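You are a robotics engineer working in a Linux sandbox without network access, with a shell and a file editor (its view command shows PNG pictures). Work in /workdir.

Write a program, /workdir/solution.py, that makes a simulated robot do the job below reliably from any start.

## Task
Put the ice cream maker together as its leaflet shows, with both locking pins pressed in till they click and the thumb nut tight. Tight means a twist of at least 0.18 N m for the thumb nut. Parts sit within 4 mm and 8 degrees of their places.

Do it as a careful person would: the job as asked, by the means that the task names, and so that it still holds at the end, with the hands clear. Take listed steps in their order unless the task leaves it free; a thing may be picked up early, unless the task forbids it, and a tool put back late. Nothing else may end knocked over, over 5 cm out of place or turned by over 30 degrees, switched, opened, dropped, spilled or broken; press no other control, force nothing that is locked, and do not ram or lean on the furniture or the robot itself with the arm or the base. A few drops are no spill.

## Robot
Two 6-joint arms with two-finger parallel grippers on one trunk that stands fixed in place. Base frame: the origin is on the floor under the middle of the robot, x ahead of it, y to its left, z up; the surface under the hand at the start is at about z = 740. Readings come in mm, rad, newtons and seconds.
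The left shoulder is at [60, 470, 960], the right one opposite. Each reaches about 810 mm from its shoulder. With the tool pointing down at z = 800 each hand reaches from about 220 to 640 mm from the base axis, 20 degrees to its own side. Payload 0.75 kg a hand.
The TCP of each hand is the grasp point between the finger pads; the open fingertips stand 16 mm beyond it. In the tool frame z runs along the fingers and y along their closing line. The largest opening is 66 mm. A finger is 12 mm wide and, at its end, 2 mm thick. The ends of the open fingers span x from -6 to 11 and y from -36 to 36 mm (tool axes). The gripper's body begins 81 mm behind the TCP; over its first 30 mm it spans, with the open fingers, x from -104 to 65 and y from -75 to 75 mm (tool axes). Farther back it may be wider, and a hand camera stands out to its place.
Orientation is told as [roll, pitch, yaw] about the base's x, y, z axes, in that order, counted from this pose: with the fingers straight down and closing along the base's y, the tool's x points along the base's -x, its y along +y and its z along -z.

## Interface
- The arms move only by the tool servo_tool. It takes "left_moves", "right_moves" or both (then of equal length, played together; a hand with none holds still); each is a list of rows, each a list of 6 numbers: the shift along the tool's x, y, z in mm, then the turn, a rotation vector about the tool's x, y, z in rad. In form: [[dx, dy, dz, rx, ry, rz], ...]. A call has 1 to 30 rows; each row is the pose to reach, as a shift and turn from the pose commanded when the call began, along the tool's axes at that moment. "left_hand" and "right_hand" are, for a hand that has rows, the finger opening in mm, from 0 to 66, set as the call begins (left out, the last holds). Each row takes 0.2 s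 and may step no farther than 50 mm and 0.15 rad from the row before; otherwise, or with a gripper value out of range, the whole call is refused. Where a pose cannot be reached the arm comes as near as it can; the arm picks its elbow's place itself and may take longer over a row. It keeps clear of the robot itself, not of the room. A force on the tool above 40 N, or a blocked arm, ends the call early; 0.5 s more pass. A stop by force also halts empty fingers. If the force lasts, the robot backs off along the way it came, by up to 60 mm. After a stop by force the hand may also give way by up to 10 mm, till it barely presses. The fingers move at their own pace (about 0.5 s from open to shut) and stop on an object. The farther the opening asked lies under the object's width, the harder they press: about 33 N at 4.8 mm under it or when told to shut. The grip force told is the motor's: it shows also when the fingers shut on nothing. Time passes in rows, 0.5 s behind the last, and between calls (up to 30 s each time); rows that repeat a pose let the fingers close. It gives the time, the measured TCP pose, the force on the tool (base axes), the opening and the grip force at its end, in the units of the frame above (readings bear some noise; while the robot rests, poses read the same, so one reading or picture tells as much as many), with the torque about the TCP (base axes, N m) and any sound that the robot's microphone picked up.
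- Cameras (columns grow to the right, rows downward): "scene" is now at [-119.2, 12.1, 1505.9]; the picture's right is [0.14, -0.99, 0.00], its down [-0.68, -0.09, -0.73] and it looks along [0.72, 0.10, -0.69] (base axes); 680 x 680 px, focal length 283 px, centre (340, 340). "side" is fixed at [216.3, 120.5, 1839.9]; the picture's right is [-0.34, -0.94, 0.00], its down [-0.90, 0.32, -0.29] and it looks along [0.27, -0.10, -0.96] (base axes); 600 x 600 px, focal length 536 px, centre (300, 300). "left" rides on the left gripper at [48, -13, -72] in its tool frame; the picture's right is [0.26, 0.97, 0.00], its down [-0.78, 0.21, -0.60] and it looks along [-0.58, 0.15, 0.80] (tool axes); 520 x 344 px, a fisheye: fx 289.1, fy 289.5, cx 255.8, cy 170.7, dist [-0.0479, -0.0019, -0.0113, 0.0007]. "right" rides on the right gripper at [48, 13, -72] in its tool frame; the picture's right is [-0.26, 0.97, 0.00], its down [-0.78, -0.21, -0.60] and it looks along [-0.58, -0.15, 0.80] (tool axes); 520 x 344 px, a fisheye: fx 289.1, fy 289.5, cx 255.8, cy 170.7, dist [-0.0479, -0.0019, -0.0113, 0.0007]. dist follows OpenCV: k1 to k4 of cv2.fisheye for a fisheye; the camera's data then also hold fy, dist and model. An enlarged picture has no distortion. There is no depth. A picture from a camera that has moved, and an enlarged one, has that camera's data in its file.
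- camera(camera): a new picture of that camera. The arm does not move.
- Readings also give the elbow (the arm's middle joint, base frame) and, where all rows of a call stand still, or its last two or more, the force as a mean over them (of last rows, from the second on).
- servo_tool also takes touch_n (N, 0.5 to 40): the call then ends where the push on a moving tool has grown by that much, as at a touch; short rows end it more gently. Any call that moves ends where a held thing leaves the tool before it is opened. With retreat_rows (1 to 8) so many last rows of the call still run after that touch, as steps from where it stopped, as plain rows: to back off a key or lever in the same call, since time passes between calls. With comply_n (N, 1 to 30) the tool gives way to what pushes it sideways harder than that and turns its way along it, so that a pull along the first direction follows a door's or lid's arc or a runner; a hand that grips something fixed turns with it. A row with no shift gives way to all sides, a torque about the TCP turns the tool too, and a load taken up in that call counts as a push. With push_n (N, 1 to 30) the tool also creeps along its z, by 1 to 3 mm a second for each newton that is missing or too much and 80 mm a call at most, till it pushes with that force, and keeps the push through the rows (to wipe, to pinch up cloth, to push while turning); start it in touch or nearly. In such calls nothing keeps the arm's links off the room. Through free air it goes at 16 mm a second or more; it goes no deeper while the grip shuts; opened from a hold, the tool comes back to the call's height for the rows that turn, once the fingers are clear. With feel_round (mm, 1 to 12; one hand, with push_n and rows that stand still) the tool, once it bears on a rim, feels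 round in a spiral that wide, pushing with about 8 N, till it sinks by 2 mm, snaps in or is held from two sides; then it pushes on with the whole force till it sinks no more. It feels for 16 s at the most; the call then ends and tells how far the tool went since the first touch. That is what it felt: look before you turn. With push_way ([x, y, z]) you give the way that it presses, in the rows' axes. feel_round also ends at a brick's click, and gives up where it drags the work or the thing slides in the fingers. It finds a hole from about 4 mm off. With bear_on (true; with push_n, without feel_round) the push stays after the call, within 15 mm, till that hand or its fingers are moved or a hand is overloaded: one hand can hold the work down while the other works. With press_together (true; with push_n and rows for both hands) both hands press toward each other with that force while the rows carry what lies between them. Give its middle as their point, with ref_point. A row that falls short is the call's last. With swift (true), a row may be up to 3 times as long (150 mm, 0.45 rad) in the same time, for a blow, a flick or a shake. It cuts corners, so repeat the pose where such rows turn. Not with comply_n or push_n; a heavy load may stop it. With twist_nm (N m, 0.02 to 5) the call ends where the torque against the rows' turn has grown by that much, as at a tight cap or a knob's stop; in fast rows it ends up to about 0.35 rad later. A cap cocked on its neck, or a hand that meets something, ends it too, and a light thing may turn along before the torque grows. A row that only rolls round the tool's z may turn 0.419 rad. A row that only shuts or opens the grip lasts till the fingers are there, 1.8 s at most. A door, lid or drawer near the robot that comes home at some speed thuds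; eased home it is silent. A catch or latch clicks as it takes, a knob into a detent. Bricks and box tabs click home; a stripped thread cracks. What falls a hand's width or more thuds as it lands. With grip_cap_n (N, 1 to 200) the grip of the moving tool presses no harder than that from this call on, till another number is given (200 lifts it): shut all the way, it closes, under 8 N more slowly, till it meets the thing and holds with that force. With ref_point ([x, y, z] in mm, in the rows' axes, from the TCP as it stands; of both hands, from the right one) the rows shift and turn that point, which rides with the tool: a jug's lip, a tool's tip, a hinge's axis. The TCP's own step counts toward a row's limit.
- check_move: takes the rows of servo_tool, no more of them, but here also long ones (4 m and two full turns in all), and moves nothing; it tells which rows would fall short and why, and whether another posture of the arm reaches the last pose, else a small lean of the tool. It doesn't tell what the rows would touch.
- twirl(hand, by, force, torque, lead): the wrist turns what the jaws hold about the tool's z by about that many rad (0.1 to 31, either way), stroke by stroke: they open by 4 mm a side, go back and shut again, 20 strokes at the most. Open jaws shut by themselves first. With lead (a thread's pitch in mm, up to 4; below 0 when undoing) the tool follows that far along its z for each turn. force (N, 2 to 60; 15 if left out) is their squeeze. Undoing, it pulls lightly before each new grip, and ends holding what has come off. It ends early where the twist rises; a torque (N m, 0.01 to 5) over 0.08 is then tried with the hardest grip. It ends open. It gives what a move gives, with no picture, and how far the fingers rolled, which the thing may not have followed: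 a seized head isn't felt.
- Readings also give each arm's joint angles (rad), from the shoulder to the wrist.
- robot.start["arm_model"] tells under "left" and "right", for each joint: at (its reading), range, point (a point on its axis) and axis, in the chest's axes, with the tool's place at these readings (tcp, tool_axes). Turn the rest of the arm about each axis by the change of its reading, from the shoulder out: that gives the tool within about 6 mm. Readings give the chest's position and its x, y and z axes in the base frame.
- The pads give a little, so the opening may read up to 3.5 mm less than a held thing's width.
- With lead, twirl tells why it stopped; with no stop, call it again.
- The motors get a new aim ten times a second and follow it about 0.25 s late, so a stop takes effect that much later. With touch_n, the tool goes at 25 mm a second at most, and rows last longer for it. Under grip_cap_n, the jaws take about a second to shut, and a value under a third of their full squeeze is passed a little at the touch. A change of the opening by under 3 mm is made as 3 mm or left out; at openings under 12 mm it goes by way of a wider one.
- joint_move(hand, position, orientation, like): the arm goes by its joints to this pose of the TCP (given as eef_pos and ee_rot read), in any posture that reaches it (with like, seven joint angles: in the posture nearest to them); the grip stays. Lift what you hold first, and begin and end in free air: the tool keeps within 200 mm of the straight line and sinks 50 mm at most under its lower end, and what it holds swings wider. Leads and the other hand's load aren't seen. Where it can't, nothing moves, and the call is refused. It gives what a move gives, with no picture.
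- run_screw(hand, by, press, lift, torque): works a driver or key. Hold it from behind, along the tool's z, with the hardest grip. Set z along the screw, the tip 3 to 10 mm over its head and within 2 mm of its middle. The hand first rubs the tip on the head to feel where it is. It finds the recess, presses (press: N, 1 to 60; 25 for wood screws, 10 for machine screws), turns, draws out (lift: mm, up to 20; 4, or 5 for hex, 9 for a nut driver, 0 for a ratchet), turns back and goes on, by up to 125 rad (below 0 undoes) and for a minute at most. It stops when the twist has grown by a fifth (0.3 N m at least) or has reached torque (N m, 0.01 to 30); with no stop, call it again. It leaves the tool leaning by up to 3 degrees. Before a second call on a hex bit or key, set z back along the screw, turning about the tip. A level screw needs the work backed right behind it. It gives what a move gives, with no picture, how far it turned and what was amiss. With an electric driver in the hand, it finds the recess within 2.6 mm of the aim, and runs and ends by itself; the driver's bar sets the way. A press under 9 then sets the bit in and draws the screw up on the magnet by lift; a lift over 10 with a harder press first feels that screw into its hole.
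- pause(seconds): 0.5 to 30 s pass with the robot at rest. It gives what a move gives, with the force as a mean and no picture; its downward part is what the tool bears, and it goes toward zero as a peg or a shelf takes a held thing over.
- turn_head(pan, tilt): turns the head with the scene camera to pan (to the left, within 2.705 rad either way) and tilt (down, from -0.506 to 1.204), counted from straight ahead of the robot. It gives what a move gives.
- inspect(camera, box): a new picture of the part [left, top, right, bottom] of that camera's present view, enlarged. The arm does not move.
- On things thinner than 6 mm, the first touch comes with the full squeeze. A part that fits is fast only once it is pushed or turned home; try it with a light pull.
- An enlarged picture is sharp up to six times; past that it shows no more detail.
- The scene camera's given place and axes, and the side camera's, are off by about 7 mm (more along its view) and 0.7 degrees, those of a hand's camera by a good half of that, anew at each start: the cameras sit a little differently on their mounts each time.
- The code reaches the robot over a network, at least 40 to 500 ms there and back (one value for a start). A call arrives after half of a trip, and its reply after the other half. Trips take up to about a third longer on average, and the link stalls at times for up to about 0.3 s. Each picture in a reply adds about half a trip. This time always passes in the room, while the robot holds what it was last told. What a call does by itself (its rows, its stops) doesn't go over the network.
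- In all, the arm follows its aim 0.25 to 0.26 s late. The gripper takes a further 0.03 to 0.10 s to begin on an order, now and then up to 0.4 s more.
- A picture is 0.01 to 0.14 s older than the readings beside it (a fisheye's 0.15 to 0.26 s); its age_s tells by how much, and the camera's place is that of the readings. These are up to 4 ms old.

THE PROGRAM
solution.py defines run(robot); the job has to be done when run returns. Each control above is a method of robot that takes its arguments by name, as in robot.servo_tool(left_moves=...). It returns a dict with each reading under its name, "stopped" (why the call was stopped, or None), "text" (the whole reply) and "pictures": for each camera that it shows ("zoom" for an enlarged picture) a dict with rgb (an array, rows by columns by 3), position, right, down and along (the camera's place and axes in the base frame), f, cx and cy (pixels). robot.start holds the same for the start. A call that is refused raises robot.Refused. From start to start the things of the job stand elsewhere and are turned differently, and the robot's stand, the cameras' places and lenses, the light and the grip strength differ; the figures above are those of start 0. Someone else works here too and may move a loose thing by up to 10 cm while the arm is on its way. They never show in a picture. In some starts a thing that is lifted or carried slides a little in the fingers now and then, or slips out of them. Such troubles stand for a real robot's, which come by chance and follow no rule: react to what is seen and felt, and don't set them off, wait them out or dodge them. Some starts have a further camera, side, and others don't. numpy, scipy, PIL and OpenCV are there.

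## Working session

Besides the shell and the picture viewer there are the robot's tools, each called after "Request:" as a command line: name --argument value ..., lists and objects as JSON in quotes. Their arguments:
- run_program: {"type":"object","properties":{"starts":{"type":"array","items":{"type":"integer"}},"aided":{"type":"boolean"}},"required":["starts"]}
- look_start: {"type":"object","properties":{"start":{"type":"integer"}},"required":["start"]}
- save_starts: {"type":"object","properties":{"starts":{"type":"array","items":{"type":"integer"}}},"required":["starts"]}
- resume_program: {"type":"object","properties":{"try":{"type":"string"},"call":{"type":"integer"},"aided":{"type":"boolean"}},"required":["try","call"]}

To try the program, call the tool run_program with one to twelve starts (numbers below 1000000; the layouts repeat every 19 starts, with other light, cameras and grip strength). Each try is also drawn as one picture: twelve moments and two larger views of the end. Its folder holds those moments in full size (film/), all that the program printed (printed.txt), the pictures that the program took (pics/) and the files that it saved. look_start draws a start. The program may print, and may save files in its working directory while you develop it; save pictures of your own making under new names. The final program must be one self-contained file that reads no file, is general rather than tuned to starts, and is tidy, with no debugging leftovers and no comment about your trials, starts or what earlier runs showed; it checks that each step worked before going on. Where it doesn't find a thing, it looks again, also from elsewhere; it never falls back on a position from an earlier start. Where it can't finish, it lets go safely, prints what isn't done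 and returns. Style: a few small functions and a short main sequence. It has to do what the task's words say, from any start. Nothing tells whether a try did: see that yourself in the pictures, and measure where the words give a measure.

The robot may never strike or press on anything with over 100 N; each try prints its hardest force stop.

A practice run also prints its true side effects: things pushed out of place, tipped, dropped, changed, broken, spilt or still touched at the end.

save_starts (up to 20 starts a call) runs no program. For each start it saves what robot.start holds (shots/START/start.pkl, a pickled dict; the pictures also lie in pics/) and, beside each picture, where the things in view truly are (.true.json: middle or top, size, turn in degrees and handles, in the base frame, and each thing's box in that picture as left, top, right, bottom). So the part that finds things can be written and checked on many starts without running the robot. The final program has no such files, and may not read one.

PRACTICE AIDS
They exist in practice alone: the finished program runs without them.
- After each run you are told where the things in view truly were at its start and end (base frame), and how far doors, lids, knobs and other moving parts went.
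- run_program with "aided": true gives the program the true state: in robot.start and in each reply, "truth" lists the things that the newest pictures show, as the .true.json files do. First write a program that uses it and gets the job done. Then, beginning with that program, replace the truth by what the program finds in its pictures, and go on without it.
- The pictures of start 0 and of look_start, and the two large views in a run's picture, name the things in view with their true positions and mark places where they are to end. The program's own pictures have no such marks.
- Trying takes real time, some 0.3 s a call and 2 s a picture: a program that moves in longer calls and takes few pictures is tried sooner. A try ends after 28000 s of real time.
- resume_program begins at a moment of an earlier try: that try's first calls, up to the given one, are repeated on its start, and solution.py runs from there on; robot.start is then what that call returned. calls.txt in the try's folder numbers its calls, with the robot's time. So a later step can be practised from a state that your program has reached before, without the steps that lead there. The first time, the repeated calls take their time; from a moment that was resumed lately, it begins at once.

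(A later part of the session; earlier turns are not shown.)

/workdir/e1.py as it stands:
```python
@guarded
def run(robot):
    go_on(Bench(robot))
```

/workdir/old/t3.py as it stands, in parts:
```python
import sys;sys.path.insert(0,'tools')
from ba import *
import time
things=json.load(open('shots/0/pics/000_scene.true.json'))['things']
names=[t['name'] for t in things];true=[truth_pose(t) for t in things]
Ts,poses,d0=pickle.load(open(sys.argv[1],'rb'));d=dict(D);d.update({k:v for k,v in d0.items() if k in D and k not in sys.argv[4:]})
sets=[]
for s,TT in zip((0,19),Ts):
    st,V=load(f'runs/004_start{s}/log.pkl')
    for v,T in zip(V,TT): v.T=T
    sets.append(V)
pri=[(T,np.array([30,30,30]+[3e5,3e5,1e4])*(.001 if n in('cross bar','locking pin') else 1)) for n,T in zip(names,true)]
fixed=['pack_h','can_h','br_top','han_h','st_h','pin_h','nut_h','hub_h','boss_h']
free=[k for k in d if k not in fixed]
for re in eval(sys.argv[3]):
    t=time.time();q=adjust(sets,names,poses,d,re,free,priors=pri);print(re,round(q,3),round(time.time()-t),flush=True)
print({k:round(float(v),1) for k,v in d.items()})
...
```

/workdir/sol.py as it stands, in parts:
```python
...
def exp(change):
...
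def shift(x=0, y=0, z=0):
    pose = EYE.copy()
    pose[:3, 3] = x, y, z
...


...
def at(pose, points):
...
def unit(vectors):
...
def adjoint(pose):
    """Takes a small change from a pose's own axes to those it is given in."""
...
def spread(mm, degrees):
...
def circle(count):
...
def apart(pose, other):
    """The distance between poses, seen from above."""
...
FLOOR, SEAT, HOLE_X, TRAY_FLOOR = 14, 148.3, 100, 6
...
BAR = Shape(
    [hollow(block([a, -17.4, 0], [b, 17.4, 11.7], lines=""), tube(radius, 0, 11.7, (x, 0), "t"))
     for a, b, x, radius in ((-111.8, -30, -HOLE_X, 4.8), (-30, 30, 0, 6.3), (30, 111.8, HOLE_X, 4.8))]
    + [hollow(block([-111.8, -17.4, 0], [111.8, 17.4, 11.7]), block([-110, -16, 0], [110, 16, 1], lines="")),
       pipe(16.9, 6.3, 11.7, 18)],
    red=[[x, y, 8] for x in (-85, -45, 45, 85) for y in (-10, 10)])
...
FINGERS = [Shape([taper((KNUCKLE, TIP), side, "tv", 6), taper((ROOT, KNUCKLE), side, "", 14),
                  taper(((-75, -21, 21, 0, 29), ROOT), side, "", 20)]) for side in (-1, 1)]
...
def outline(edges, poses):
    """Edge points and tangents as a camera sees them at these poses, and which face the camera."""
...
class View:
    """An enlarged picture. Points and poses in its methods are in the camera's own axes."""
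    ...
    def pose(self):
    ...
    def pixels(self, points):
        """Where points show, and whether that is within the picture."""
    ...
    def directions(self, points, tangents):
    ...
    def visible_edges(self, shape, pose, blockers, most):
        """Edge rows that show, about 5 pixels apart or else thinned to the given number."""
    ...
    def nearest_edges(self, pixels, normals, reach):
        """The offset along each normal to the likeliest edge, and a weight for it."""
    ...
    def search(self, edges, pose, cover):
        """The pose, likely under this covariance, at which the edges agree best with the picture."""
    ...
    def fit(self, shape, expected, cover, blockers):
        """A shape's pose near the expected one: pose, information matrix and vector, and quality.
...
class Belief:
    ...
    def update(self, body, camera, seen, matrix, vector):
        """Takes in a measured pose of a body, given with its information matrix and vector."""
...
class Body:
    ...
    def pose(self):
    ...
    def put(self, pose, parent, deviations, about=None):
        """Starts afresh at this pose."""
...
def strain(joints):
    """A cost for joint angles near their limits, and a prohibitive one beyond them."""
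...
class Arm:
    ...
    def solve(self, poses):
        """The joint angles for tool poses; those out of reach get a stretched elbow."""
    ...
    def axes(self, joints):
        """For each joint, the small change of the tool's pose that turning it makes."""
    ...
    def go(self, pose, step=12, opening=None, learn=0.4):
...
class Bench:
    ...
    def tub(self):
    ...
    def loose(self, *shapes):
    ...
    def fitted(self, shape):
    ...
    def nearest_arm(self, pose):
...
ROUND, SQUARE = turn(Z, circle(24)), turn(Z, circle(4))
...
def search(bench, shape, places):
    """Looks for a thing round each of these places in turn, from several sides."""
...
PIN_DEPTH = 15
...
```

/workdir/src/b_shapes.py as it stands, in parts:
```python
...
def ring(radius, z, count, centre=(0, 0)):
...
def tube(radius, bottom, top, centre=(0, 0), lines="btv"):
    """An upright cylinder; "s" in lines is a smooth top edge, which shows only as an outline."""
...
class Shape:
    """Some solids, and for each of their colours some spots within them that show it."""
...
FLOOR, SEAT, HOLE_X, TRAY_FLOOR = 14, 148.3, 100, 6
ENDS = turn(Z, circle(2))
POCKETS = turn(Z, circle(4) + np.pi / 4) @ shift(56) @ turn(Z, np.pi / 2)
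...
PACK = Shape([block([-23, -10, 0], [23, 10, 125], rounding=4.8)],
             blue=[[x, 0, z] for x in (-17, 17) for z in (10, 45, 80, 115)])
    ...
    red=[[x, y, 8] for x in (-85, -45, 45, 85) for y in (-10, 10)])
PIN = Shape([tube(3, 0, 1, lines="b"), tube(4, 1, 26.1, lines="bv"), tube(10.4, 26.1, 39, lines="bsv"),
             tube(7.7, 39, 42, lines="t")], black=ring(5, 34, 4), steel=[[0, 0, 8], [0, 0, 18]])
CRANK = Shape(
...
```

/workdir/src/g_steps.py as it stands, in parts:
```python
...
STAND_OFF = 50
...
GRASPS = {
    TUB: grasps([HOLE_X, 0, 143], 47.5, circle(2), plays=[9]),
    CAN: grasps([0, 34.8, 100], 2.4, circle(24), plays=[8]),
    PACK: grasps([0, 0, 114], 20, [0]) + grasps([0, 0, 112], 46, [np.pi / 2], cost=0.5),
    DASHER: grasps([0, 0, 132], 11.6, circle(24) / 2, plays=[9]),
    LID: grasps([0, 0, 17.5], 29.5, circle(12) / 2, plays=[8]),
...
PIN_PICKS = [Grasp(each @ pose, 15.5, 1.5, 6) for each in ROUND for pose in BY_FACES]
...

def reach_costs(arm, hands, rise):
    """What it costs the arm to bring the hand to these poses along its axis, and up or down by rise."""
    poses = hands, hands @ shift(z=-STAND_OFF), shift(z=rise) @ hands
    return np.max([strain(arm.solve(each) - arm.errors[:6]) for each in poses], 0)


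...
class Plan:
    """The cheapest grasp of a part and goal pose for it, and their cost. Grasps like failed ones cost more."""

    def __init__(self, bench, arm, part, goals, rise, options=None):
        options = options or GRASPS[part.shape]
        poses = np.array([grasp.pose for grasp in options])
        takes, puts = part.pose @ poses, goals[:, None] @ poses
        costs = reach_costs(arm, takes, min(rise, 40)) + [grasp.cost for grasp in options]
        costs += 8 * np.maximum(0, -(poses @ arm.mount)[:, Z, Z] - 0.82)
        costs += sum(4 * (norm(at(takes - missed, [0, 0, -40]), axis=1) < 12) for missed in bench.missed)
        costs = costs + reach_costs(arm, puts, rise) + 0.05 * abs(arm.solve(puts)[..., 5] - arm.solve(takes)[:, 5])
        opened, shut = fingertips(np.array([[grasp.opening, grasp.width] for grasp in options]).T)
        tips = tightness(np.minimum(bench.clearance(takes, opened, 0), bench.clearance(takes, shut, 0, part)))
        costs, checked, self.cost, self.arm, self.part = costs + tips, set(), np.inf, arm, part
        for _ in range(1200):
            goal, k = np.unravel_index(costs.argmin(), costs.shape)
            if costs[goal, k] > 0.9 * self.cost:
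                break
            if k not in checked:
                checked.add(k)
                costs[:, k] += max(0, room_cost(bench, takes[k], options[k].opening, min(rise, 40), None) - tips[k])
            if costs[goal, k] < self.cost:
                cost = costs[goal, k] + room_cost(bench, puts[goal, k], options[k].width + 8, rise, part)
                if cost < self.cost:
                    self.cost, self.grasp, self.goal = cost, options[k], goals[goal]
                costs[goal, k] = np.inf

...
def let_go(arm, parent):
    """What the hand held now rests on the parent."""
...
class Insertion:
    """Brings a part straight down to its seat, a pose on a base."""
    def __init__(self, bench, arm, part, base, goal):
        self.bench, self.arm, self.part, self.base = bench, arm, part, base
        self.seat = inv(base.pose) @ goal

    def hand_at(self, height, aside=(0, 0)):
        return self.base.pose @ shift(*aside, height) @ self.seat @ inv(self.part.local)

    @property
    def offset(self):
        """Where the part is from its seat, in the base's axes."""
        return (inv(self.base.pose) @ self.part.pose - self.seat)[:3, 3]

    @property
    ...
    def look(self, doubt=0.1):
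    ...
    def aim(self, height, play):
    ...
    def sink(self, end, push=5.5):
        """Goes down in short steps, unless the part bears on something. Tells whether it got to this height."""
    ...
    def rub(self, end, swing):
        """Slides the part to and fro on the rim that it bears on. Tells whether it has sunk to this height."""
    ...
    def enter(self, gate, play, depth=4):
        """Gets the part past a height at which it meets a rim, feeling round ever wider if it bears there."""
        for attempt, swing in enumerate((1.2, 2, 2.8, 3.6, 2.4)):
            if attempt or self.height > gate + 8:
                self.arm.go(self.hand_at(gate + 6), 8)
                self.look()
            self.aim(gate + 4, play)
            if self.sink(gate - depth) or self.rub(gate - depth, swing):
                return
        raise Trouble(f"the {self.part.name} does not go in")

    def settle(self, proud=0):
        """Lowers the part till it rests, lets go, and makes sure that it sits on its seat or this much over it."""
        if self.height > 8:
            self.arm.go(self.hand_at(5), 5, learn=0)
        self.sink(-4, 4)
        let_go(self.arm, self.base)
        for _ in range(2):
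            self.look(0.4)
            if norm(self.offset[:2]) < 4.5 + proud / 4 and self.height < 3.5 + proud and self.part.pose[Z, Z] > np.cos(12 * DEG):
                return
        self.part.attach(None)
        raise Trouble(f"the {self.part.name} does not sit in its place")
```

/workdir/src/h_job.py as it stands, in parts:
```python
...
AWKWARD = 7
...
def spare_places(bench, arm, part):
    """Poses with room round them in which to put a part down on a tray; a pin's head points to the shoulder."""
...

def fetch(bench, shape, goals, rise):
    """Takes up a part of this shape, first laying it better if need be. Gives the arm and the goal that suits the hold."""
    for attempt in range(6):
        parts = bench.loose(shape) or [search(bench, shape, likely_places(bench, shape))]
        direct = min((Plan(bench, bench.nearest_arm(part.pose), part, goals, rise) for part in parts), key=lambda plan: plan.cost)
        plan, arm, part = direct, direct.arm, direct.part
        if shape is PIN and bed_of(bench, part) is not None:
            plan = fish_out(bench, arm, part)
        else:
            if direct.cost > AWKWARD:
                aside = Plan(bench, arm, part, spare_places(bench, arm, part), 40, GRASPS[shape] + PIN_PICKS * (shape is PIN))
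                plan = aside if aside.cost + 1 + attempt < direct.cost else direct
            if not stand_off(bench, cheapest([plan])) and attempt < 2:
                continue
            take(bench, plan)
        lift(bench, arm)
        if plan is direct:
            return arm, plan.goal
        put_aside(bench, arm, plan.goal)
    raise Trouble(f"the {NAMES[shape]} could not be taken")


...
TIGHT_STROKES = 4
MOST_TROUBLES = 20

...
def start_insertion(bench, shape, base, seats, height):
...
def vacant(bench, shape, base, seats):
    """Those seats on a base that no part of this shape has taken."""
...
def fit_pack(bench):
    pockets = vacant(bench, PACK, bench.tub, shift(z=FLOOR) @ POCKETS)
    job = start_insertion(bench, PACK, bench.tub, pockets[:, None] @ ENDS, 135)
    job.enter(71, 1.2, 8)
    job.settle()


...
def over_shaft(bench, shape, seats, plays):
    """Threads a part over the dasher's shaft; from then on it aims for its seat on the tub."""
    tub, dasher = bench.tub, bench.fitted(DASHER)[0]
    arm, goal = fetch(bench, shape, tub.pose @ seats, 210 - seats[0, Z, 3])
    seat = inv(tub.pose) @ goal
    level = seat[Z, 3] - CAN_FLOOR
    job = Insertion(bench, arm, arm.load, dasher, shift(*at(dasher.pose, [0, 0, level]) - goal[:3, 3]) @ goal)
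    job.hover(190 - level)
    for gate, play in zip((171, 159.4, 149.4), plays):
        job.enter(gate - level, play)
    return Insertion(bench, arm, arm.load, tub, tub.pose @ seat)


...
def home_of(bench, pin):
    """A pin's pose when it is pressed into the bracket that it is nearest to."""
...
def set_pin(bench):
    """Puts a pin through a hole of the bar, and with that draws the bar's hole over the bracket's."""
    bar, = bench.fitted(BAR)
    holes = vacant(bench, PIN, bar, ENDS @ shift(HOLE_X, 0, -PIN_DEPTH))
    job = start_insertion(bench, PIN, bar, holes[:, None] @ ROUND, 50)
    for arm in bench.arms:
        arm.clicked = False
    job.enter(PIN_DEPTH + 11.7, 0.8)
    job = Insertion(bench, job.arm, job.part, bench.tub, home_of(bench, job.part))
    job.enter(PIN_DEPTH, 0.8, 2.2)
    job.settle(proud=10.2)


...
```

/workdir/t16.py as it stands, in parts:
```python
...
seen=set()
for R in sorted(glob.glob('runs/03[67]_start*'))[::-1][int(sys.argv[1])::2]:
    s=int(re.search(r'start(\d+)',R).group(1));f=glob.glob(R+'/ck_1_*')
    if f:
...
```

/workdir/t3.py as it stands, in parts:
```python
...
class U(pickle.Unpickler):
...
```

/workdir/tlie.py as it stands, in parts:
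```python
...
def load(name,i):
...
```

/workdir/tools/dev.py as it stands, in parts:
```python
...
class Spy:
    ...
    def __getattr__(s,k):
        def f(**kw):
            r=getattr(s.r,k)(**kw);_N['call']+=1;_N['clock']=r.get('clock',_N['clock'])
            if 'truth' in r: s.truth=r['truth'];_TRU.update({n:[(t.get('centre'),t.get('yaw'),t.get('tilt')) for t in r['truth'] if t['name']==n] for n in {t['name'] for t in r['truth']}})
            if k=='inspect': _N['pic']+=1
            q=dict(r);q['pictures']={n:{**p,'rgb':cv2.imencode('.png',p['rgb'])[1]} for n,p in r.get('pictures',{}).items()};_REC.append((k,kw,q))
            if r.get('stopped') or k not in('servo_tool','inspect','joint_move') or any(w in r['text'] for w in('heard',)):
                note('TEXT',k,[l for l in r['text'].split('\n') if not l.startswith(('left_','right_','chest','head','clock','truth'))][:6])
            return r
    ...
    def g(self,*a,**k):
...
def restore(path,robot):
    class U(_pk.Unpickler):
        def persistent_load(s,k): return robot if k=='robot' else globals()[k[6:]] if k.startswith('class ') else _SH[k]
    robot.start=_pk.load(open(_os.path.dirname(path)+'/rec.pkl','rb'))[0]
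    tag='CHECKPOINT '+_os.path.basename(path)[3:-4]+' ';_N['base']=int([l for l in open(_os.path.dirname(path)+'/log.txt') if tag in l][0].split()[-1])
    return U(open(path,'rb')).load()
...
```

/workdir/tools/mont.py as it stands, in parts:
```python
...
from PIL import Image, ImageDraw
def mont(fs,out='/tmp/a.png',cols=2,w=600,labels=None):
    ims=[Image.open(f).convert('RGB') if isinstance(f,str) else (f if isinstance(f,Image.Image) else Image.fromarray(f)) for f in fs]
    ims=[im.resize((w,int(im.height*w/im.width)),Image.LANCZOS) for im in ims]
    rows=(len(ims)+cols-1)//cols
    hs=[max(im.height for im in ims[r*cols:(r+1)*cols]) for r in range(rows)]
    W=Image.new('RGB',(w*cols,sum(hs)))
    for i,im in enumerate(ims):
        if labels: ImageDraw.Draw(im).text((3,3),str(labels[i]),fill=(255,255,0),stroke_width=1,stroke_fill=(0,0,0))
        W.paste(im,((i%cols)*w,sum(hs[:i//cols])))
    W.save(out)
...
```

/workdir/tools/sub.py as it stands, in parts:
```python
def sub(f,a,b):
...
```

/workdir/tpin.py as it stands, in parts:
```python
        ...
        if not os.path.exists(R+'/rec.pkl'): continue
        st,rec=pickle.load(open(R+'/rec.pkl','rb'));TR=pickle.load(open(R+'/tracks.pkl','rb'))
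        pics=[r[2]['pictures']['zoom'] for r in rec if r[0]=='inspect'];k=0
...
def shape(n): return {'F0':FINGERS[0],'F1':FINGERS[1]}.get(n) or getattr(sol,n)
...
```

```bash
cd /workdir; cat > /tmp/ed.py <<'E'
import sys;sys.path.insert(0,'tools')
from sub import sub
sub('b_shapes.py','''PIN = Shape([tube(3, 0, 1, lines="b"), tube(4, 1, 26.1, lines="bv"), tube(10.4, 26.1, 39, lines="bsv"),
             tube(7.7, 39, 42, lines="t")], black=ring(5, 34, 4), steel=[[0, 0, 8], [0, 0, 18]])''',
'''PIN = Shape([tube(4.25, 0, 26.05, lines="bv"), tube(10.5, 26.05, 39.05, lines="bsv"), tube(8.07, 39.05, 42, lines="t")],
            black=ring(5, 34, 4), steel=[[0, 0, 8], [0, 0, 18]])''')
sub('g_steps.py','''def reach_costs(arm, hands, rise):
    """What it costs the arm to bring the hand to these poses along its axis, and up or down by rise."""
    poses = hands, hands @ shift(z=-STAND_OFF), shift(z=rise) @ hands
    return np.max([strain(arm.solve(each) - arm.errors[:6]) for each in poses], 0)
''','''def reach_costs(bench, arm, hands, rise):
    """What it costs the arm to bring the hand to these poses along its axis, and up or down by rise.
    Poses like those at which a step has failed cost more."""
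    poses = hands, hands @ shift(z=-STAND_OFF), shift(z=rise) @ hands
    costs = np.max([strain(arm.solve(each) - arm.errors[:6]) for each in poses], 0)
    return costs + sum(4 * (norm(at(hands - missed, [0, 0, -40]), axis=-1) < 12) for missed in bench.missed)
''')
sub('g_steps.py','''    """The cheapest grasp of a part and goal pose for it, and their cost. Grasps like failed ones cost more."""
''','''    """The cheapest grasp of a part and goal pose for it, and their cost.
    A grasp costs more if the hand's camera then looks along the part, since that hides how it leans."""
''')
sub('g_steps.py','''        costs = reach_costs(arm, takes, min(rise, 40)) + [grasp.cost for grasp in options]
        costs += 8 * np.maximum(0, -(poses @ arm.mount)[:, Z, Z] - 0.82)
        costs += sum(4 * (norm(at(takes - missed, [0, 0, -40]), axis=1) < 12) for missed in bench.missed)
        costs = costs + reach_costs(arm, puts, rise) + 0.05 * abs(arm.solve(puts)[..., 5] - arm.solve(takes)[:, 5])
''','''        costs = reach_costs(bench, arm, takes, min(rise, 40)) + [grasp.cost for grasp in options]
        costs += (26 if part.shape is PIN else 8) * np.maximum(0, -(poses @ arm.mount)[:, Z, Z] - 0.82)
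        costs = costs + reach_costs(bench, arm, puts, rise) + 0.05 * abs(arm.solve(puts) - arm.solve(takes))[..., 5]
''')
sub('g_steps.py','''        self.bench, self.arm, self.part, self.base = bench, arm, part, base
        self.seat = inv(base.pose) @ goal

    def hand_at(self, height, aside=(0, 0)):
        return self.base.pose @ shift(*aside, height) @ self.seat @ inv(self.part.local)

    @property
    def offset(self):
        """Where the part is from its seat, in the base's axes."""
        return (inv(self.base.pose) @ self.part.pose - self.seat)[:3, 3]
''','''        self.bench, self.arm, self.part, self.farther = bench, arm, part, 0
        self.head_for(base, goal)

    def head_for(self, base, goal):
        self.base, self.seat = base, inv(base.pose) @ goal

    @property
    def target(self):
        """The seat, or a pose somewhat farther from the hand's camera."""
        away = (inv(self.base.pose) @ (self.part.pose - self.arm.camera.pose))[:2, 3]
        return shift(*self.farther * unit(away)) @ self.seat

    def hand_at(self, height, aside=(0, 0)):
        return self.base.pose @ shift(*aside, height) @ self.target @ inv(self.part.local)

    @property
    def offset(self):
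        """Where the part is from the target, in the base's axes."""
        return (inv(self.base.pose) @ self.part.pose - self.target)[:3, 3]
''')
sub('g_steps.py','''        """Gets the part past a height at which it meets a rim, feeling round ever wider if it bears there."""
        for attempt, swing in enumerate((1.2, 2, 2.8, 3.6, 2.4)):
            if attempt or self.height > gate + 8:
                self.arm.go(self.hand_at(gate + 6), 8)
                self.look()
            self.aim(gate + 4, play)
            if self.sink(gate - depth) or self.rub(gate - depth, swing):
                return
        raise Trouble''','''        """Gets the part past a height at which it meets a rim. If it bears there, it feels round ever wider
        and tries farther from the camera and nearer to it, since that way its place is least sure."""
        start = self.farther
        for attempt, (farther, swing) in enumerate(((0, 1.2), (0, 2.2), (1.6, 2.2), (-1.6, 2.6), (3, 3), (0, 3.6))):
            self.farther = start + farther
            if attempt or self.height > gate + 8:
                self.arm.go(self.hand_at(gate + 6), 8)
                self.look()
            self.aim(gate + 4, play)
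            if self.sink(gate - depth) or self.rub(gate - depth, swing):
                return
        self.bench.missed.append(self.hand_at(0))
        raise Trouble''')
sub('g_steps.py','''        let_go(self.arm, self.base)
        for _ in range(2):''','''        let_go(self.arm, self.base)
        self.farther = 0
        for _ in range(2):''')
sub('h_job.py','''def fetch(bench, shape, goals, rise):''','''def detour(bench, direct, goals, rise):
    """A plan to lay a part elsewhere, and what the harder of that and of taking it from there would cost."""
    arm, part, here = direct.arm, direct.part, direct.part.local
    options = GRASPS[part.shape] + PIN_PICKS * (part.shape is PIN)
    aside = Plan(bench, arm, part, spare_places(bench, arm, part), 40, options)
    part.local = aside.goal
    later = Plan(bench, arm, part, goals, rise)
    part.local = here
    return aside, max(aside.cost, min(later.cost, 2 * AWKWARD))


def fetch(bench, shape, goals, rise):''')
sub('h_job.py','''                aside = Plan(bench, arm, part, spare_places(bench, arm, part), 40, GRASPS[shape] + PIN_PICKS * (shape is PIN))
                plan = aside if aside.cost + 1 + attempt < direct.cost else direct
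''','''                aside, cost = detour(bench, direct, goals, rise)
                plan = aside if cost + 1 + attempt < direct.cost else direct
''')
sub('h_job.py','''    pockets = vacant(bench, PACK, bench.tub, shift(z=FLOOR) @ POCKETS)
    job = start_insertion(bench, PACK, bench.tub, pockets[:, None] @ ENDS, 135)
''','''    """Puts an ice pack into the vacant pocket that is farthest from the left arm."""
    pockets = vacant(bench, PACK, bench.tub, shift(z=FLOOR) @ POCKETS)
    pocket = pockets[apart(bench.tub.pose @ pockets, bench.arms[0].shoulder).argmax()]
    job = start_insertion(bench, PACK, bench.tub, pocket @ ENDS, 135)
''')
sub('h_job.py','''    return Insertion(bench, arm, arm.load, tub, tub.pose @ seat)
''','''    job.head_for(tub, tub.pose @ seat)
    return job
''')
sub('h_job.py','''    job = Insertion(bench, job.arm, job.part, bench.tub, home_of(bench, job.part))
''','''    job.head_for(bench.tub, home_of(bench, job.part))
''')
E
python3 /tmp/ed.py && python3 tools/build.py tools/dev.py e1.py; grep -n "reach_costs\|missed" src/*.py; cat tools/build.py
```

```text
src/f_bench.py:130:        self.locked, self.missed, self.last_seen, self.tight_strokes = [], [], {}, 0
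src/g_steps.py:54:def reach_costs(bench, arm, hands, rise):
src/g_steps.py:59:    return costs + sum(4 * (norm(at(hands - missed, [0, 0, -40]), axis=-1) < 12) for missed in bench.missed)
src/g_steps.py:75:        costs = reach_costs(bench, arm, takes, min(rise, 40)) + [grasp.cost for grasp in options]
src/g_steps.py:77:        costs = costs + reach_costs(bench, arm, puts, rise) + 0.05 * abs(arm.solve(puts) - arm.solve(takes))[..., 5]
src/g_steps.py:131:    bench.missed.append(plan.hand_at(0))
src/g_steps.py:149:    bench.missed.pop()
src/g_steps.py:249:        self.bench.missed.append(self.hand_at(0))
src/h_job.py:342:    bench.missed.pop()
import glob,sys
src=''.join(open(f).read() for f in sorted(glob.glob('/workdir/src/[a-z]_*.py')))
open('/workdir/sol.py','w').write(src)
extra=''.join('\n\n'+open(f).read() for f in sys.argv[1:])
open('/workdir/solution.py','w').write(src+extra)
```

```bash
cd /workdir; cat > t18.py <<'E'
from t3 import *
import glob,re,time
def desc(p): return '%.1f pitch %d cam%s w%.0f q%s'%(p.cost,round(np.degrees(np.arccos(-p.grasp.pose[2,2]))),'up' if p.grasp.pose[Z,X]>0 else 'down',p.grasp.width,p.arm.solve(p.goal@p.grasp.pose).round(1))
def go(f):
    b=U(open(f,'rb')).load();bar,=b.fitted(BAR);s=int(re.search(r'start(\d+)',f).group(1))
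    for n in range(2):
        holes = vacant(b, PIN, bar, ENDS @ shift(HOLE_X, 0, -PIN_DEPTH))
        goals=bar.pose@(holes[:,None]@ROUND).reshape(-1,4,4);out=[]
        for attempt in range(4):
            if not b.loose(PIN): return
            d=min((Plan(b,b.nearest_arm(p.pose),p,goals,50) for p in b.loose(PIN)),key=lambda p:p.cost)
            if d.cost>AWKWARD:
                a,c=detour(b,d,goals,50);out.append('%.1f (aside %.1f/%.1f)'%(d.cost,a.cost,c))
                if c+1+attempt<d.cost: a.part.local=a.goal;continue
            out.append(desc(d));d.part.put(d.goal,b.tub,spread(1,1));break
        print(s%19,s,n,' -> '.join(out),flush=True)
F={}
for R in sorted(glob.glob('runs/03[67]_start*')):
    f=sorted(glob.glob(R+'/ck_8_*'),key=lambda x:int(x.split('_')[-1][:-4]))
    if f: F[int(re.search(r'start(\d+)',R).group(1))%19]=f[0]
for k in sorted(F)[int(sys.argv[1])::2]: go(F[k])
E
(OMP_NUM_THREADS=1 timeout 560 python3 t18.py 0 > /tmp/o0.txt 2>&1 &  OMP_NUM_THREADS=1 timeout 560 python3 t18.py 1 > /tmp/o1.txt 2>&1; wait); cat /tmp/o0.txt /tmp/o1.txt | sort -n
```

```text
0 190 0 13.6 (aside 2.5/4.0) -> 4.0 pitch 70 camup w20 q[-0.6  0.9  1.1 -1.2  1.5 -1.2]
0 190 1 21.5 (aside 2.4/5.1) -> 5.1 pitch 70 camdown w20 q[-1.7  0.6  1.7  1.3  1.4 -2.3]
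1 191 0 3.3 pitch 70 camup w20 q[-0.5  0.9  1.2 -1.3  1.3 -1.1]
1 191 1 17.6 (aside 8.3/8.3) -> 5.6 pitch 60 camup w20 q[-1.6  0.6  1.5  1.1  1.3  1.1]
2 173 0 4.0 pitch 70 camup w20 q[-0.5  0.5  2.  -1.4  1.3 -0.7]
2 173 1 7.4 (aside 3.2/5.1) -> 5.1 pitch 70 camdown w20 q[-1.4  0.9  1.   1.3  1.2 -1.9]
3 193 0 12.9 (aside 5.3/5.3) -> 3.7 pitch 70 camup w20 q[-0.6  0.8  1.3 -1.4  1.2 -1.1]
3 193 1 26.1 (aside 4.1/5.0) -> 5.0 pitch 70 camdown w20 q[-1.7  0.7  1.6  1.3  1.3 -2.2]
4 175 0 1.6 pitch 0 camdown w20 q[-1.2  0.6  1.2 -0.   1.4 -2.1]
4 175 1 11.8 (aside 2.4/3.6) -> 3.6 pitch 70 camup w20 q[-0.5  0.8  1.4 -1.4  1.2 -1.1]
5 195 0 4.3 pitch 70 camup w20 q[-0.6  0.4  2.2 -1.5  1.2 -0.7]
5 195 1 14.1 (aside 2.5/4.9) -> 4.9 pitch 70 camdown w20 q[-0.7  0.8  1.2 -1.4  1.1  1.9]
6 196 0 15.0 (aside 2.3/4.0) -> 4.0 pitch 70 camup w20 q[-0.6  0.8  1.2 -1.3  1.4 -1.1]
6 196 1 21.3 (aside 2.3/5.0) -> 5.0 pitch 70 camdown w20 q[-0.9  0.4  2.  -1.6  1.1  2.4]
7 178 0 3.9 pitch 70 camup w20 q[-0.5  0.5  1.9 -1.3  1.4 -0.8]
7 178 1 5.8 pitch 70 camdown w20 q[-1.4  0.7  1.4  1.5  1.  -2. ]
8 179 0 4.4 pitch 70 camup w20 q[-0.5  0.5  1.8 -1.3  1.3 -0.8]
8 179 1 6.2 pitch 70 camdown w20 q[-1.4  0.8  1.3  1.5  1.  -2. ]
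9 199 0 3.6 pitch 70 camup w20 q[-0.5  0.6  1.7 -1.3  1.4 -0.8]
9 199 1 4.6 pitch 70 camdown w20 q[-1.5  0.8  1.3  1.5  1.  -2. ]
10 200 0 3.9 pitch 70 camup w20 q[-0.5  0.6  1.7 -1.5  1.1 -0.9]
10 200 1 13.1 (aside 3.0/4.9) -> 4.9 pitch 70 camdown w20 q[-1.6  0.6  1.6  1.5  1.1 -2.2]
11 182 0 2.1 pitch 10 camdown w20 q[-1.1  0.3  1.6  0.2  1.2 -1.9]
11 182 1 64.4 (aside 3.7/8.4) -> 8.4 (aside 2.9/5.3) -> 5.3 pitch 70 camdown w20 q[-1.4  1.   0.9  1.3  1.3 -1.8]
12 202 0 4.6 pitch 70 camup w20 q[-0.5  0.8  1.4 -1.3  1.3 -1.1]
12 202 1 9.9 (aside 3.3/5.1) -> 5.1 pitch 70 camdown w20 q[-1.7  0.6  1.7  1.3  1.3 -2.2]
13 203 0 4.0 pitch 70 camup w20 q[-0.6  0.8  1.3 -1.4  1.1 -1.1]
13 203 1 5.9 pitch 70 camdown w20 q[-1.6  0.5  1.8  1.4  1.3 -2.3]
15 186 0 12.6 (aside 12.0/12.0) -> 12.6 pitch 70 camup w20 q[-0.5  0.5  1.9 -1.3  1.4 -0.8]
15 186 1 20.3 (aside 2.3/4.9) -> 4.9 pitch 70 camdown w20 q[-1.4  0.9  1.1  1.3  1.3 -1.9]
16 187 0 7.5 (aside 3.1/4.9) -> 4.9 pitch 70 camup w20 q[-0.6  1.   0.9 -1.3  1.4 -1.3]
16 187 1 30.0 (aside 4.5/5.1) -> 5.1 pitch 70 camdown w20 q[-1.7  0.5  1.8  1.3  1.3 -2.3]
17 207 0 12.0 (aside 3.0/3.8) -> 3.8 pitch 70 camup w20 q[-0.6  0.7  1.5 -1.4  1.1 -1. ]
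17 207 1 18.9 (aside 3.4/4.9) -> 4.9 pitch 70 camdown w20 q[-1.6  0.6  1.6  1.4  1.2 -2.2]
18 189 0 1.1 pitch 0 camdown w20 q[-1.2  0.5  1.4 -0.   1.3 -0.2]
18 189 1 4.3 pitch 70 camup w20 q[-0.6  1.   1.  -1.2  1.5 -1.2]
```

```bash
cd /workdir; sed -i 's/^MOST_TROUBLES = 20/MOST_TROUBLES = 12/' src/h_job.py; python3 tools/build.py tools/dev.py e1.py; cat > t19.py <<'E'
from t3 import *
import glob
SH={k:v for k,v in vars(sol).items() if isinstance(v,Shape)};SH.update(F0=FINGERS[0],F1=FINGERS[1])
out=[];dq=[]
for s in (171,193,200,207):
    R='runs/037_start%d'%s;st,rec=pickle.load(open(R+'/rec.pkl','rb'));TR=pickle.load(open(R+'/tracks.pkl','rb'))
    pics=[r[2]['pictures']['zoom'] for r in rec if r[0]=='inspect'];T=[t for t in TR if t[2]=='PIN' and t[3]>0.5][:40]
    for i,t in enumerate(T):
        p=pics[t[0]-1];p={**p,'rgb':cv2.imdecode(p['rgb'],1)};v=View(p,None);B=[(SH[a],c) for a,c in t[5]]
        pose,_,_,q=v.fit(PIN,t[4],np.diag(spread(1,2)**2),B);dq.append((t[1]=='scene',t[3],q or 0))
        if t[1]!='scene' and pose[2,3]<110 and i%9==0 and len(out)<6:
            c=v.pixels(at(pose,[0,0,22]))[0];h=26*v.focus/pose[2,3]*1.1;k=400/(2*h)
            M=np.array([[k,0,-k*(c[0]-h)],[0,k,-k*(c[1]-h)]]);im=cv2.warpAffine(p['rgb'],M,(400,400),flags=cv2.INTER_CUBIC)
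            for u in v.pixels(outline(v.visible_edges(PIN,pose,B,400),pose)[0])[0]: cv2.circle(im,tuple(int(x*8) for x in M@np.r_[u,1]),8,(0,255,0),-1,cv2.LINE_AA,3)
            cv2.putText(im,'%d %.2f>%.2f'%(s,t[3],q),(3,15),0,0.5,(255,255,0));out.append(im)
dq=np.array(dq)
for k in (0,1): print(k,dq[dq[:,0]==k,1:].mean(0),(dq[dq[:,0]==k,2]<0.5).sum(),(dq[:,0]==k).sum())
while len(out)%3: out.append(out[0]*0)
cv2.imwrite('/tmp/a.png',np.vstack([np.hstack(out[i:i+3]) for i in range(0,len(out),3)])[...,::-1])
E
python3 t19.py
```

```text
0 [0.75 0.8 ] 0 119
1 [0.78 0.77] 0 37Traceback (most recent call last):
  File "/workdir/t19.py", line 19, in <module>
    cv2.imwrite('/tmp/a.png',np.vstack([np.hstack(out[i:i+3]) for i in range(0,len(out),3)])[...,::-1])
                             ~~~~~~~~~^^^^^^^^^^^^^^^^^^^^^^^^^^^^^^^^^^^^^^^^^^^^^^^^^^^^^^
    return _nx.concatenate(arrs, 0, dtype=dtype, casting=casting)
           ~~~~~~~~~~~~~~~^^^^^^^^^^^^^^^^^^^^^^^^^^^^^^^^^^^^^^^
ValueError: need at least one array to concatenate
```

View /tmp/a.png

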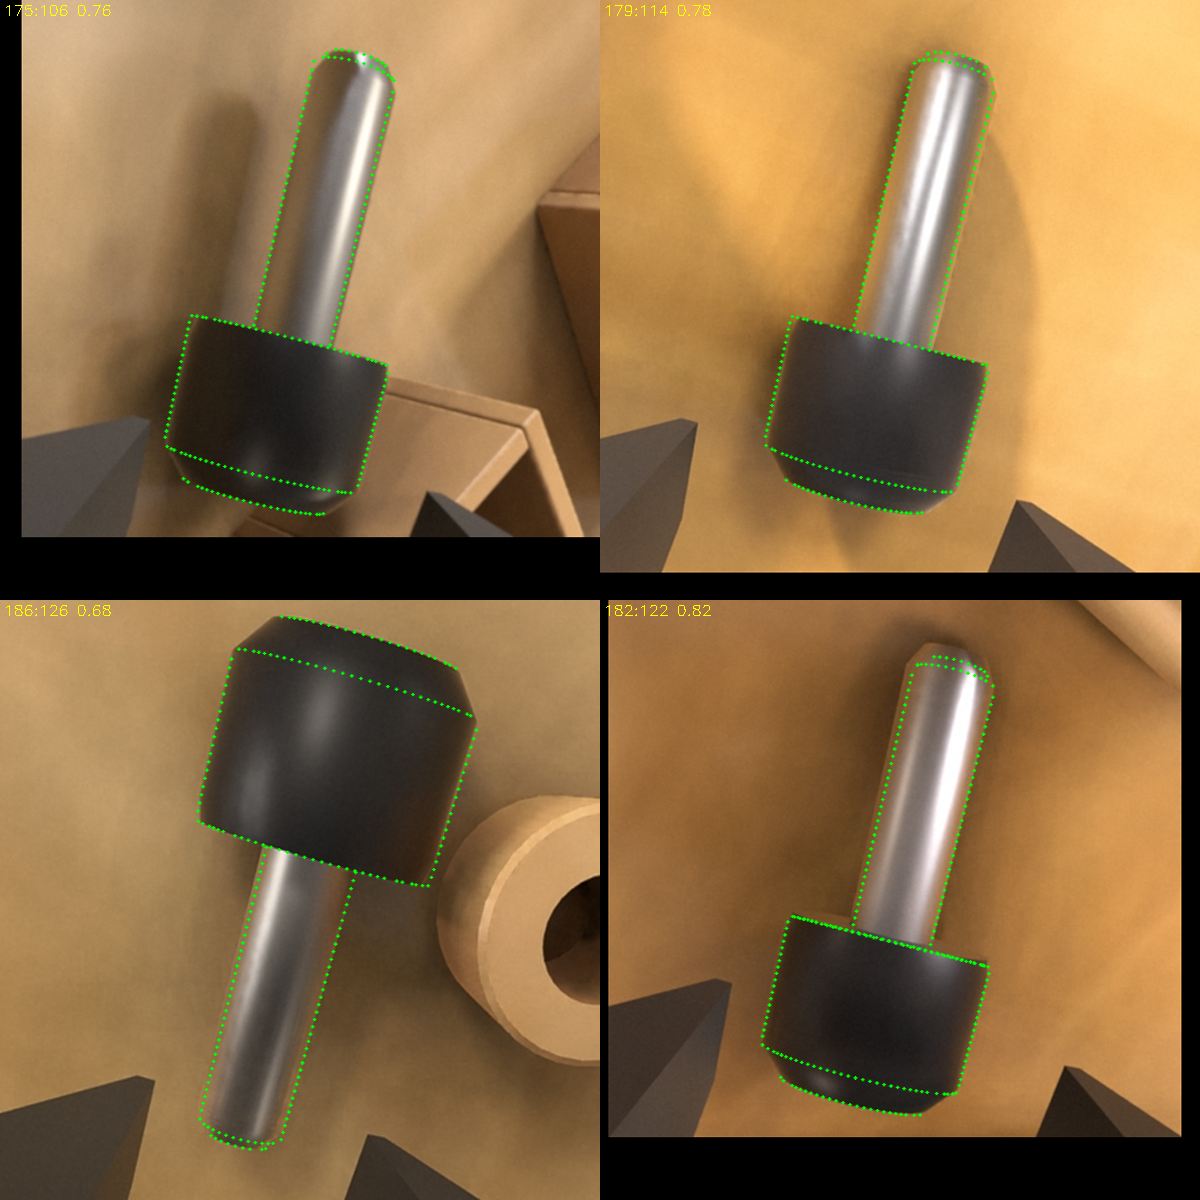

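```bash
cd /workdir; cat > t19.py <<'E'
from t3 import *
import glob
SH={k:v for k,v in vars(sol).items() if isinstance(v,Shape)};SH.update(F0=FINGERS[0],F1=FINGERS[1])
out=[]
for s in (171,193,200,207):
    R='runs/037_start%d'%s;st,rec=pickle.load(open(R+'/rec.pkl','rb'));TR=pickle.load(open(R+'/tracks.pkl','rb'))
    pics=[r[2]['pictures']['zoom'] for r in rec if r[0]=='inspect'];T=[t for t in TR if t[2]=='PIN' and t[3]>0.5 and t[1]!='scene' and t[4][2,3]<135]
    los=np.array([np.degrees(np.arccos(-unit(t[4][:3,3])@t[4][:3,2])) for t in T])
    for want in (30,45,90):
        t=T[np.argmin(abs(los-want)-20*np.array([t[3] for t in T]))]
        p=pics[t[0]-1];p={**p,'rgb':cv2.imdecode(p['rgb'],1)};v=View(p,None);B=[(SH[a],c) for a,c in t[5]]
        pose,_,_,q=v.fit(PIN,t[4],np.diag(spread(1,2)**2),B)
        c=v.pixels(at(pose,[0,0,20]))[0];h=22*v.focus/pose[2,3]*1.2;k=400/(2*h)
        M=np.array([[k,0,-k*(c[0]-h)],[0,k,-k*(c[1]-h)]]);im=cv2.warpAffine(p['rgb'],M,(400,400),flags=cv2.INTER_CUBIC)
        for u in v.pixels(outline(v.visible_edges(PIN,pose,B,400),pose)[0])[0][::2]: cv2.circle(im,tuple(int(x*8) for x in M@np.r_[u,1]),7,(0,255,0),-1,cv2.LINE_AA,3)
        cv2.putText(im,'%d %.2f>%.2f'%(s,t[3],q),(3,15),0,0.5,(255,255,0));out.append(im)
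cv2.imwrite('/tmp/a.png',np.vstack([np.hstack(out[i:i+3]) for i in range(0,len(out),3)])[...,::-1])
E
python3 t19.py
```

```text
(no output)
```

View /tmp/a.png

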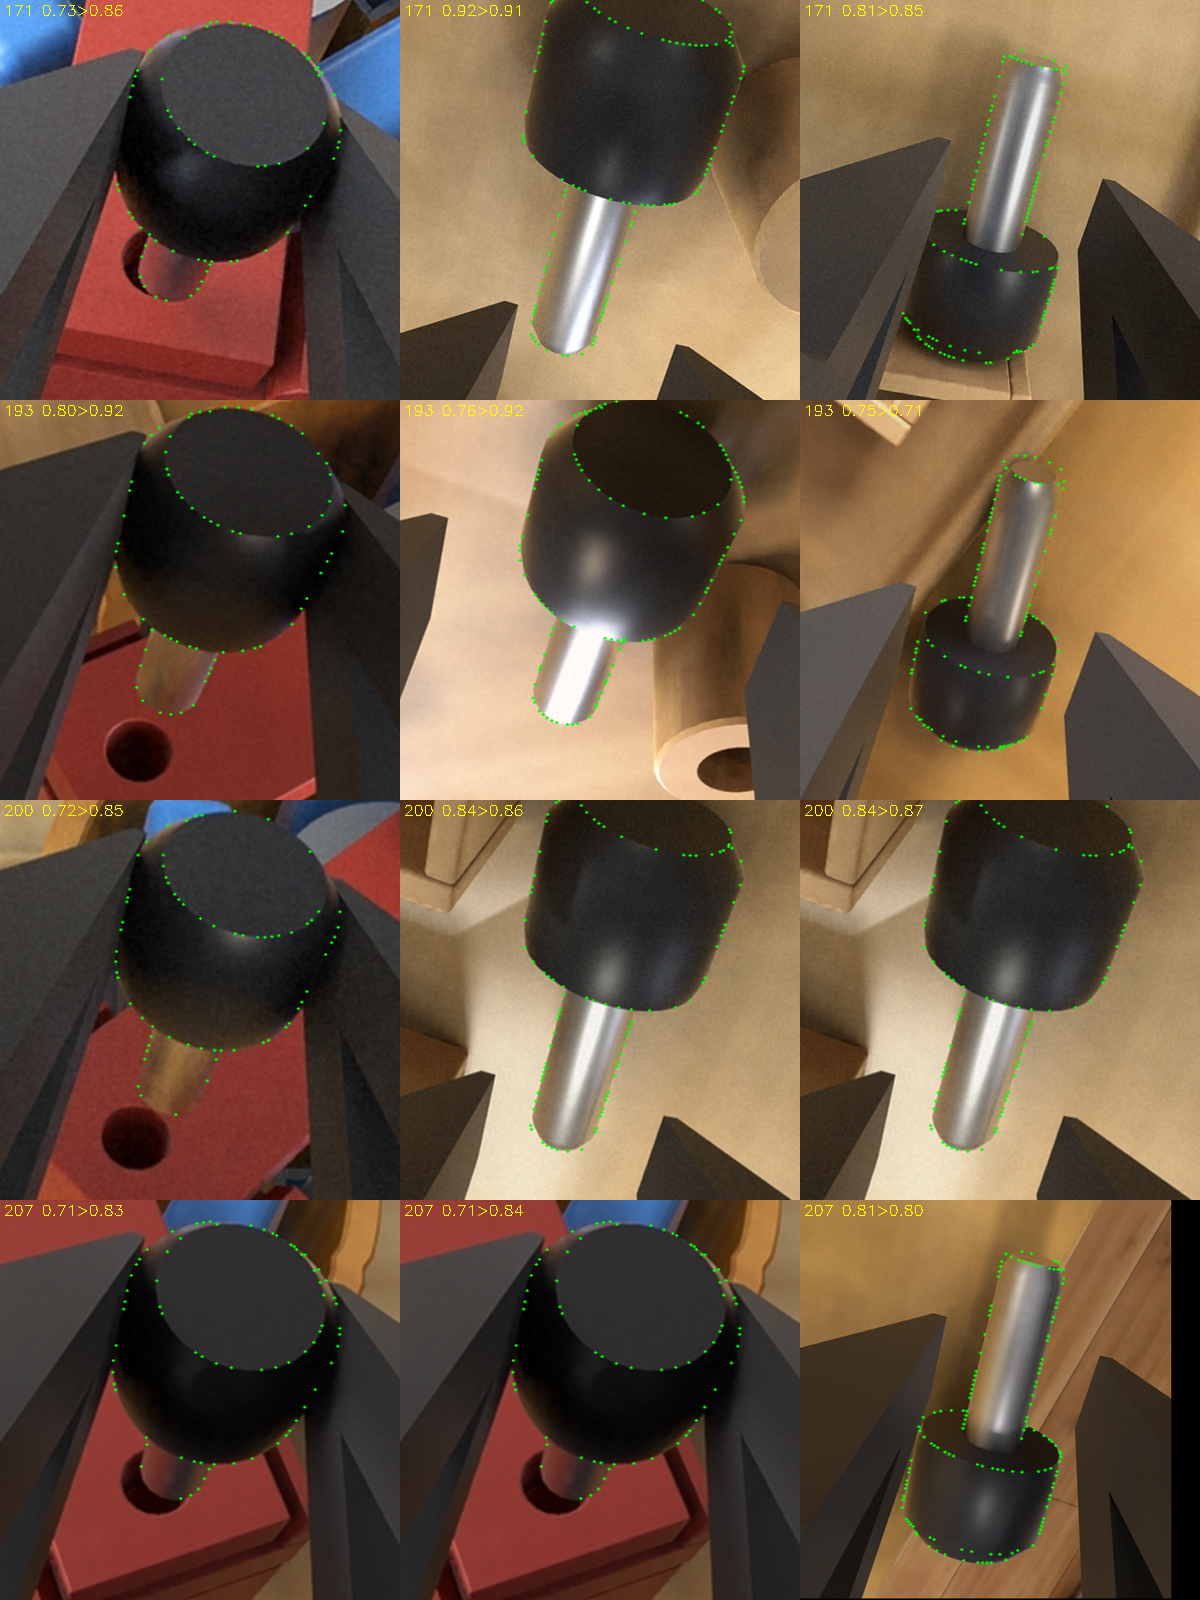

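```bash
cd /workdir; python3 - <<'E'
import json
for s in (0,4,11):
    for t in json.load(open('shots/%d/pics/000_scene.true.json'%s))['things']:
        if t['name']=='locking pin': print(t)
E
cat tpin.py; cat > tpin3.py <<'E'
from tpin import *
cv2.setNumThreads(1)
sel=[d for d in D if los(d[3])<62][::4]+[d for d in D if los(d[3])>=62][::2]
V=[(View({**d[2],'rgb':cv2.imdecode(d[2]['rgb'],1)},None),d[3],[(shape(a),c) for a,c in d[4]]) for d in sel]
def make(r0,z0,z1): return Shape([tube(r0,z0,z1,lines='b'),tube(4.25,z1,26.05,lines='bv'),tube(10.5,26.05,39.05,lines='bsv'),tube(8.07,39.05,42,lines='t')])
ob=np.array([los(x[1])<62 for x in V]);ref=None
for par in [(3,-0.001,0),(3,0,1),(3,0,2),(3,-1,1),(2.75,-1,1),(2.75,-1,2),(2.75,-0.5,1),(2.75,-2,0),(3,-1.5,0.5),(2.5,-1,1.5)]:
    S=make(*par);Q=[];L=[]
    for v,pose,B in V:
        for reach in (4,3,2,1.5,1.2):
            E=v.visible_edges(S,pose,B,400) if reach>=3 else E;pts,tan,_=outline(E,pose)
            nor=unit(v.directions(pts,tan))[:,::-1]*[-1,1];off,found=v.nearest_edges(v.pixels(pts)[0],nor,reach)
            pull=np.c_[nor,-(nor*pts[:,:2]).sum(1)/pts[:,2]]*v.focus/pts[:,2:];A=np.c_[pull,np.cross(pts,pull)]@adjoint(pose);w=found/(1+(off/reach)**2)**2
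            pose=pose@exp(np.linalg.solve(A.T*w@A+np.diag(1/spread(2,5)**2),A.T@(w*off)))
        tip=(E[:,2]<5)&(abs(E[:,5])<0.5);g=(found>0.25)&(abs(off)<1.2)
        Q.append((g.mean(),g[tip].sum(),tip.sum()));L.append(los(pose))
    Q=np.array(Q);L=np.array(L);ref=L if ref is None else ref
    print(par,'oblique q %.3f tip %.1f/%.1f'%tuple(Q[ob].mean(0)),'side q %.3f tip %.1f/%.1f'%tuple(Q[~ob].mean(0)),'dtilt %.2f'%(L-ref)[ob].mean(),flush=True)
E
timeout 500 python3 tpin3.py
```

```text
{'name': 'locking pin', 'centre': [466.0, 381.0, 757.0], 'size': [21.0, 21.0, 42.0], 'yaw': 26.0, 'tilt': 90, 'foot_top_z': [743.0, 770.0], 'box': [254, 369, 266, 375]}
{'name': 'locking pin', 'centre': [494.0, 451.0, 756.0], 'size': [21.0, 21.0, 42.0], 'yaw': 90.0, 'tilt': 90, 'foot_top_z': [744.0, 769.0], 'box': [240, 359, 248, 370]}
{'name': 'locking pin', 'centre': [559.0, 325.0, 767.0], 'size': [21.0, 21.0, 42.0], 'yaw': -97.0, 'tilt': 14, 'foot_top_z': [743.0, 791.0], 'box': [264, 299, 271, 310]}
{'name': 'locking pin', 'centre': [503.0, 333.0, 756.0], 'size': [21.0, 21.0, 42.0], 'yaw': 38.0, 'tilt': 90, 'foot_top_z': [744.0, 769.0], 'box': [256, 314, 268, 323]}
{'name': 'locking pin', 'centre': [607.0, 373.0, 754.0], 'size': [21.0, 21.0, 42.0], 'yaw': 19.0, 'tilt': 101, 'foot_top_z': [735.0, 773.0]}
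{'name': 'locking pin', 'centre': [606.0, 412.0, 754.0], 'size': [21.0, 21.0, 42.0], 'yaw': 8.0, 'tilt': 104, 'foot_top_z': [736.0, 772.0]}
from t3 import *
import glob
if not os.path.exists('/tmp/pinviews.pkl'):
    D=[]
    for R in sorted(glob.glob('runs/03[67]_start*')):
        if not os.path.exists(R+'/rec.pkl'): continue
        st,rec=pickle.load(open(R+'/rec.pkl','rb'));TR=pickle.load(open(R+'/tracks.pkl','rb'))
        pics=[r[2]['pictures']['zoom'] for r in rec if r[0]=='inspect'];k=0
        for n,cam,name,q,pose,B in TR:
            if name=='PIN' and cam!='scene' and q>0.5 and pose[2,3]<175 and k<16:
                D.append((R[-3:],n,pics[n-1],pose,B));k+=1
    pickle.dump(D,open('/tmp/pinviews.pkl','wb'))
D=pickle.load(open('/tmp/pinviews.pkl','rb'))
def shape(n): return {'F0':FINGERS[0],'F1':FINGERS[1]}.get(n) or getattr(sol,n)
def los(pose): return np.degrees(np.arccos(-unit(at(pose,[0,0,30]))@pose[:3,2]))
if __name__=='__main__':
    print(len(D));print(np.histogram([los(d[3]) for d in D],np.arange(0,181,10))[0])
    print([(d[0],d[1],round(los(d[3]))) for d in D if los(d[3])>62])
(3, -0.001, 0) oblique q 0.830 tip 6.5/7.3 side q 0.743 tip 13.7/24.1 dtilt 0.00
(3, 0, 1) oblique q 0.815 tip 5.0/7.3 side q 0.733 tip 11.6/24.6 dtilt 0.20
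(3, 0, 2) oblique q 0.795 tip 3.5/9.4 side q 0.732 tip 11.8/25.0 dtilt 0.21
(3, -1, 1) oblique q 0.815 tip 6.8/9.3 side q 0.713 tip 7.6/25.1 dtilt 0.23
(2.75, -1, 1) oblique q 0.813 tip 5.7/8.2 side q 0.713 tip 7.7/24.5 dtilt 0.21
(2.75, -1, 2) oblique q 0.793 tip 3.8/10.2 side q 0.706 tip 6.6/24.5 dtilt 0.20
(2.75, -0.5, 1) oblique q 0.813 tip 5.1/7.6 side q 0.716 tip 8.0/24.2 dtilt 0.20
(2.75, -2, 0) oblique q 0.832 tip 7.3/8.2 side q 0.699 tip 6.4/24.4 dtilt 0.02
(3, -1.5, 0.5) oblique q 0.823 tip 8.1/9.3 side q 0.698 tip 5.4/25.1 dtilt 0.13
(2.5, -1, 1.5) oblique q 0.802 tip 3.8/8.4 side q 0.718 tip 7.4/23.8 dtilt 0.19
```

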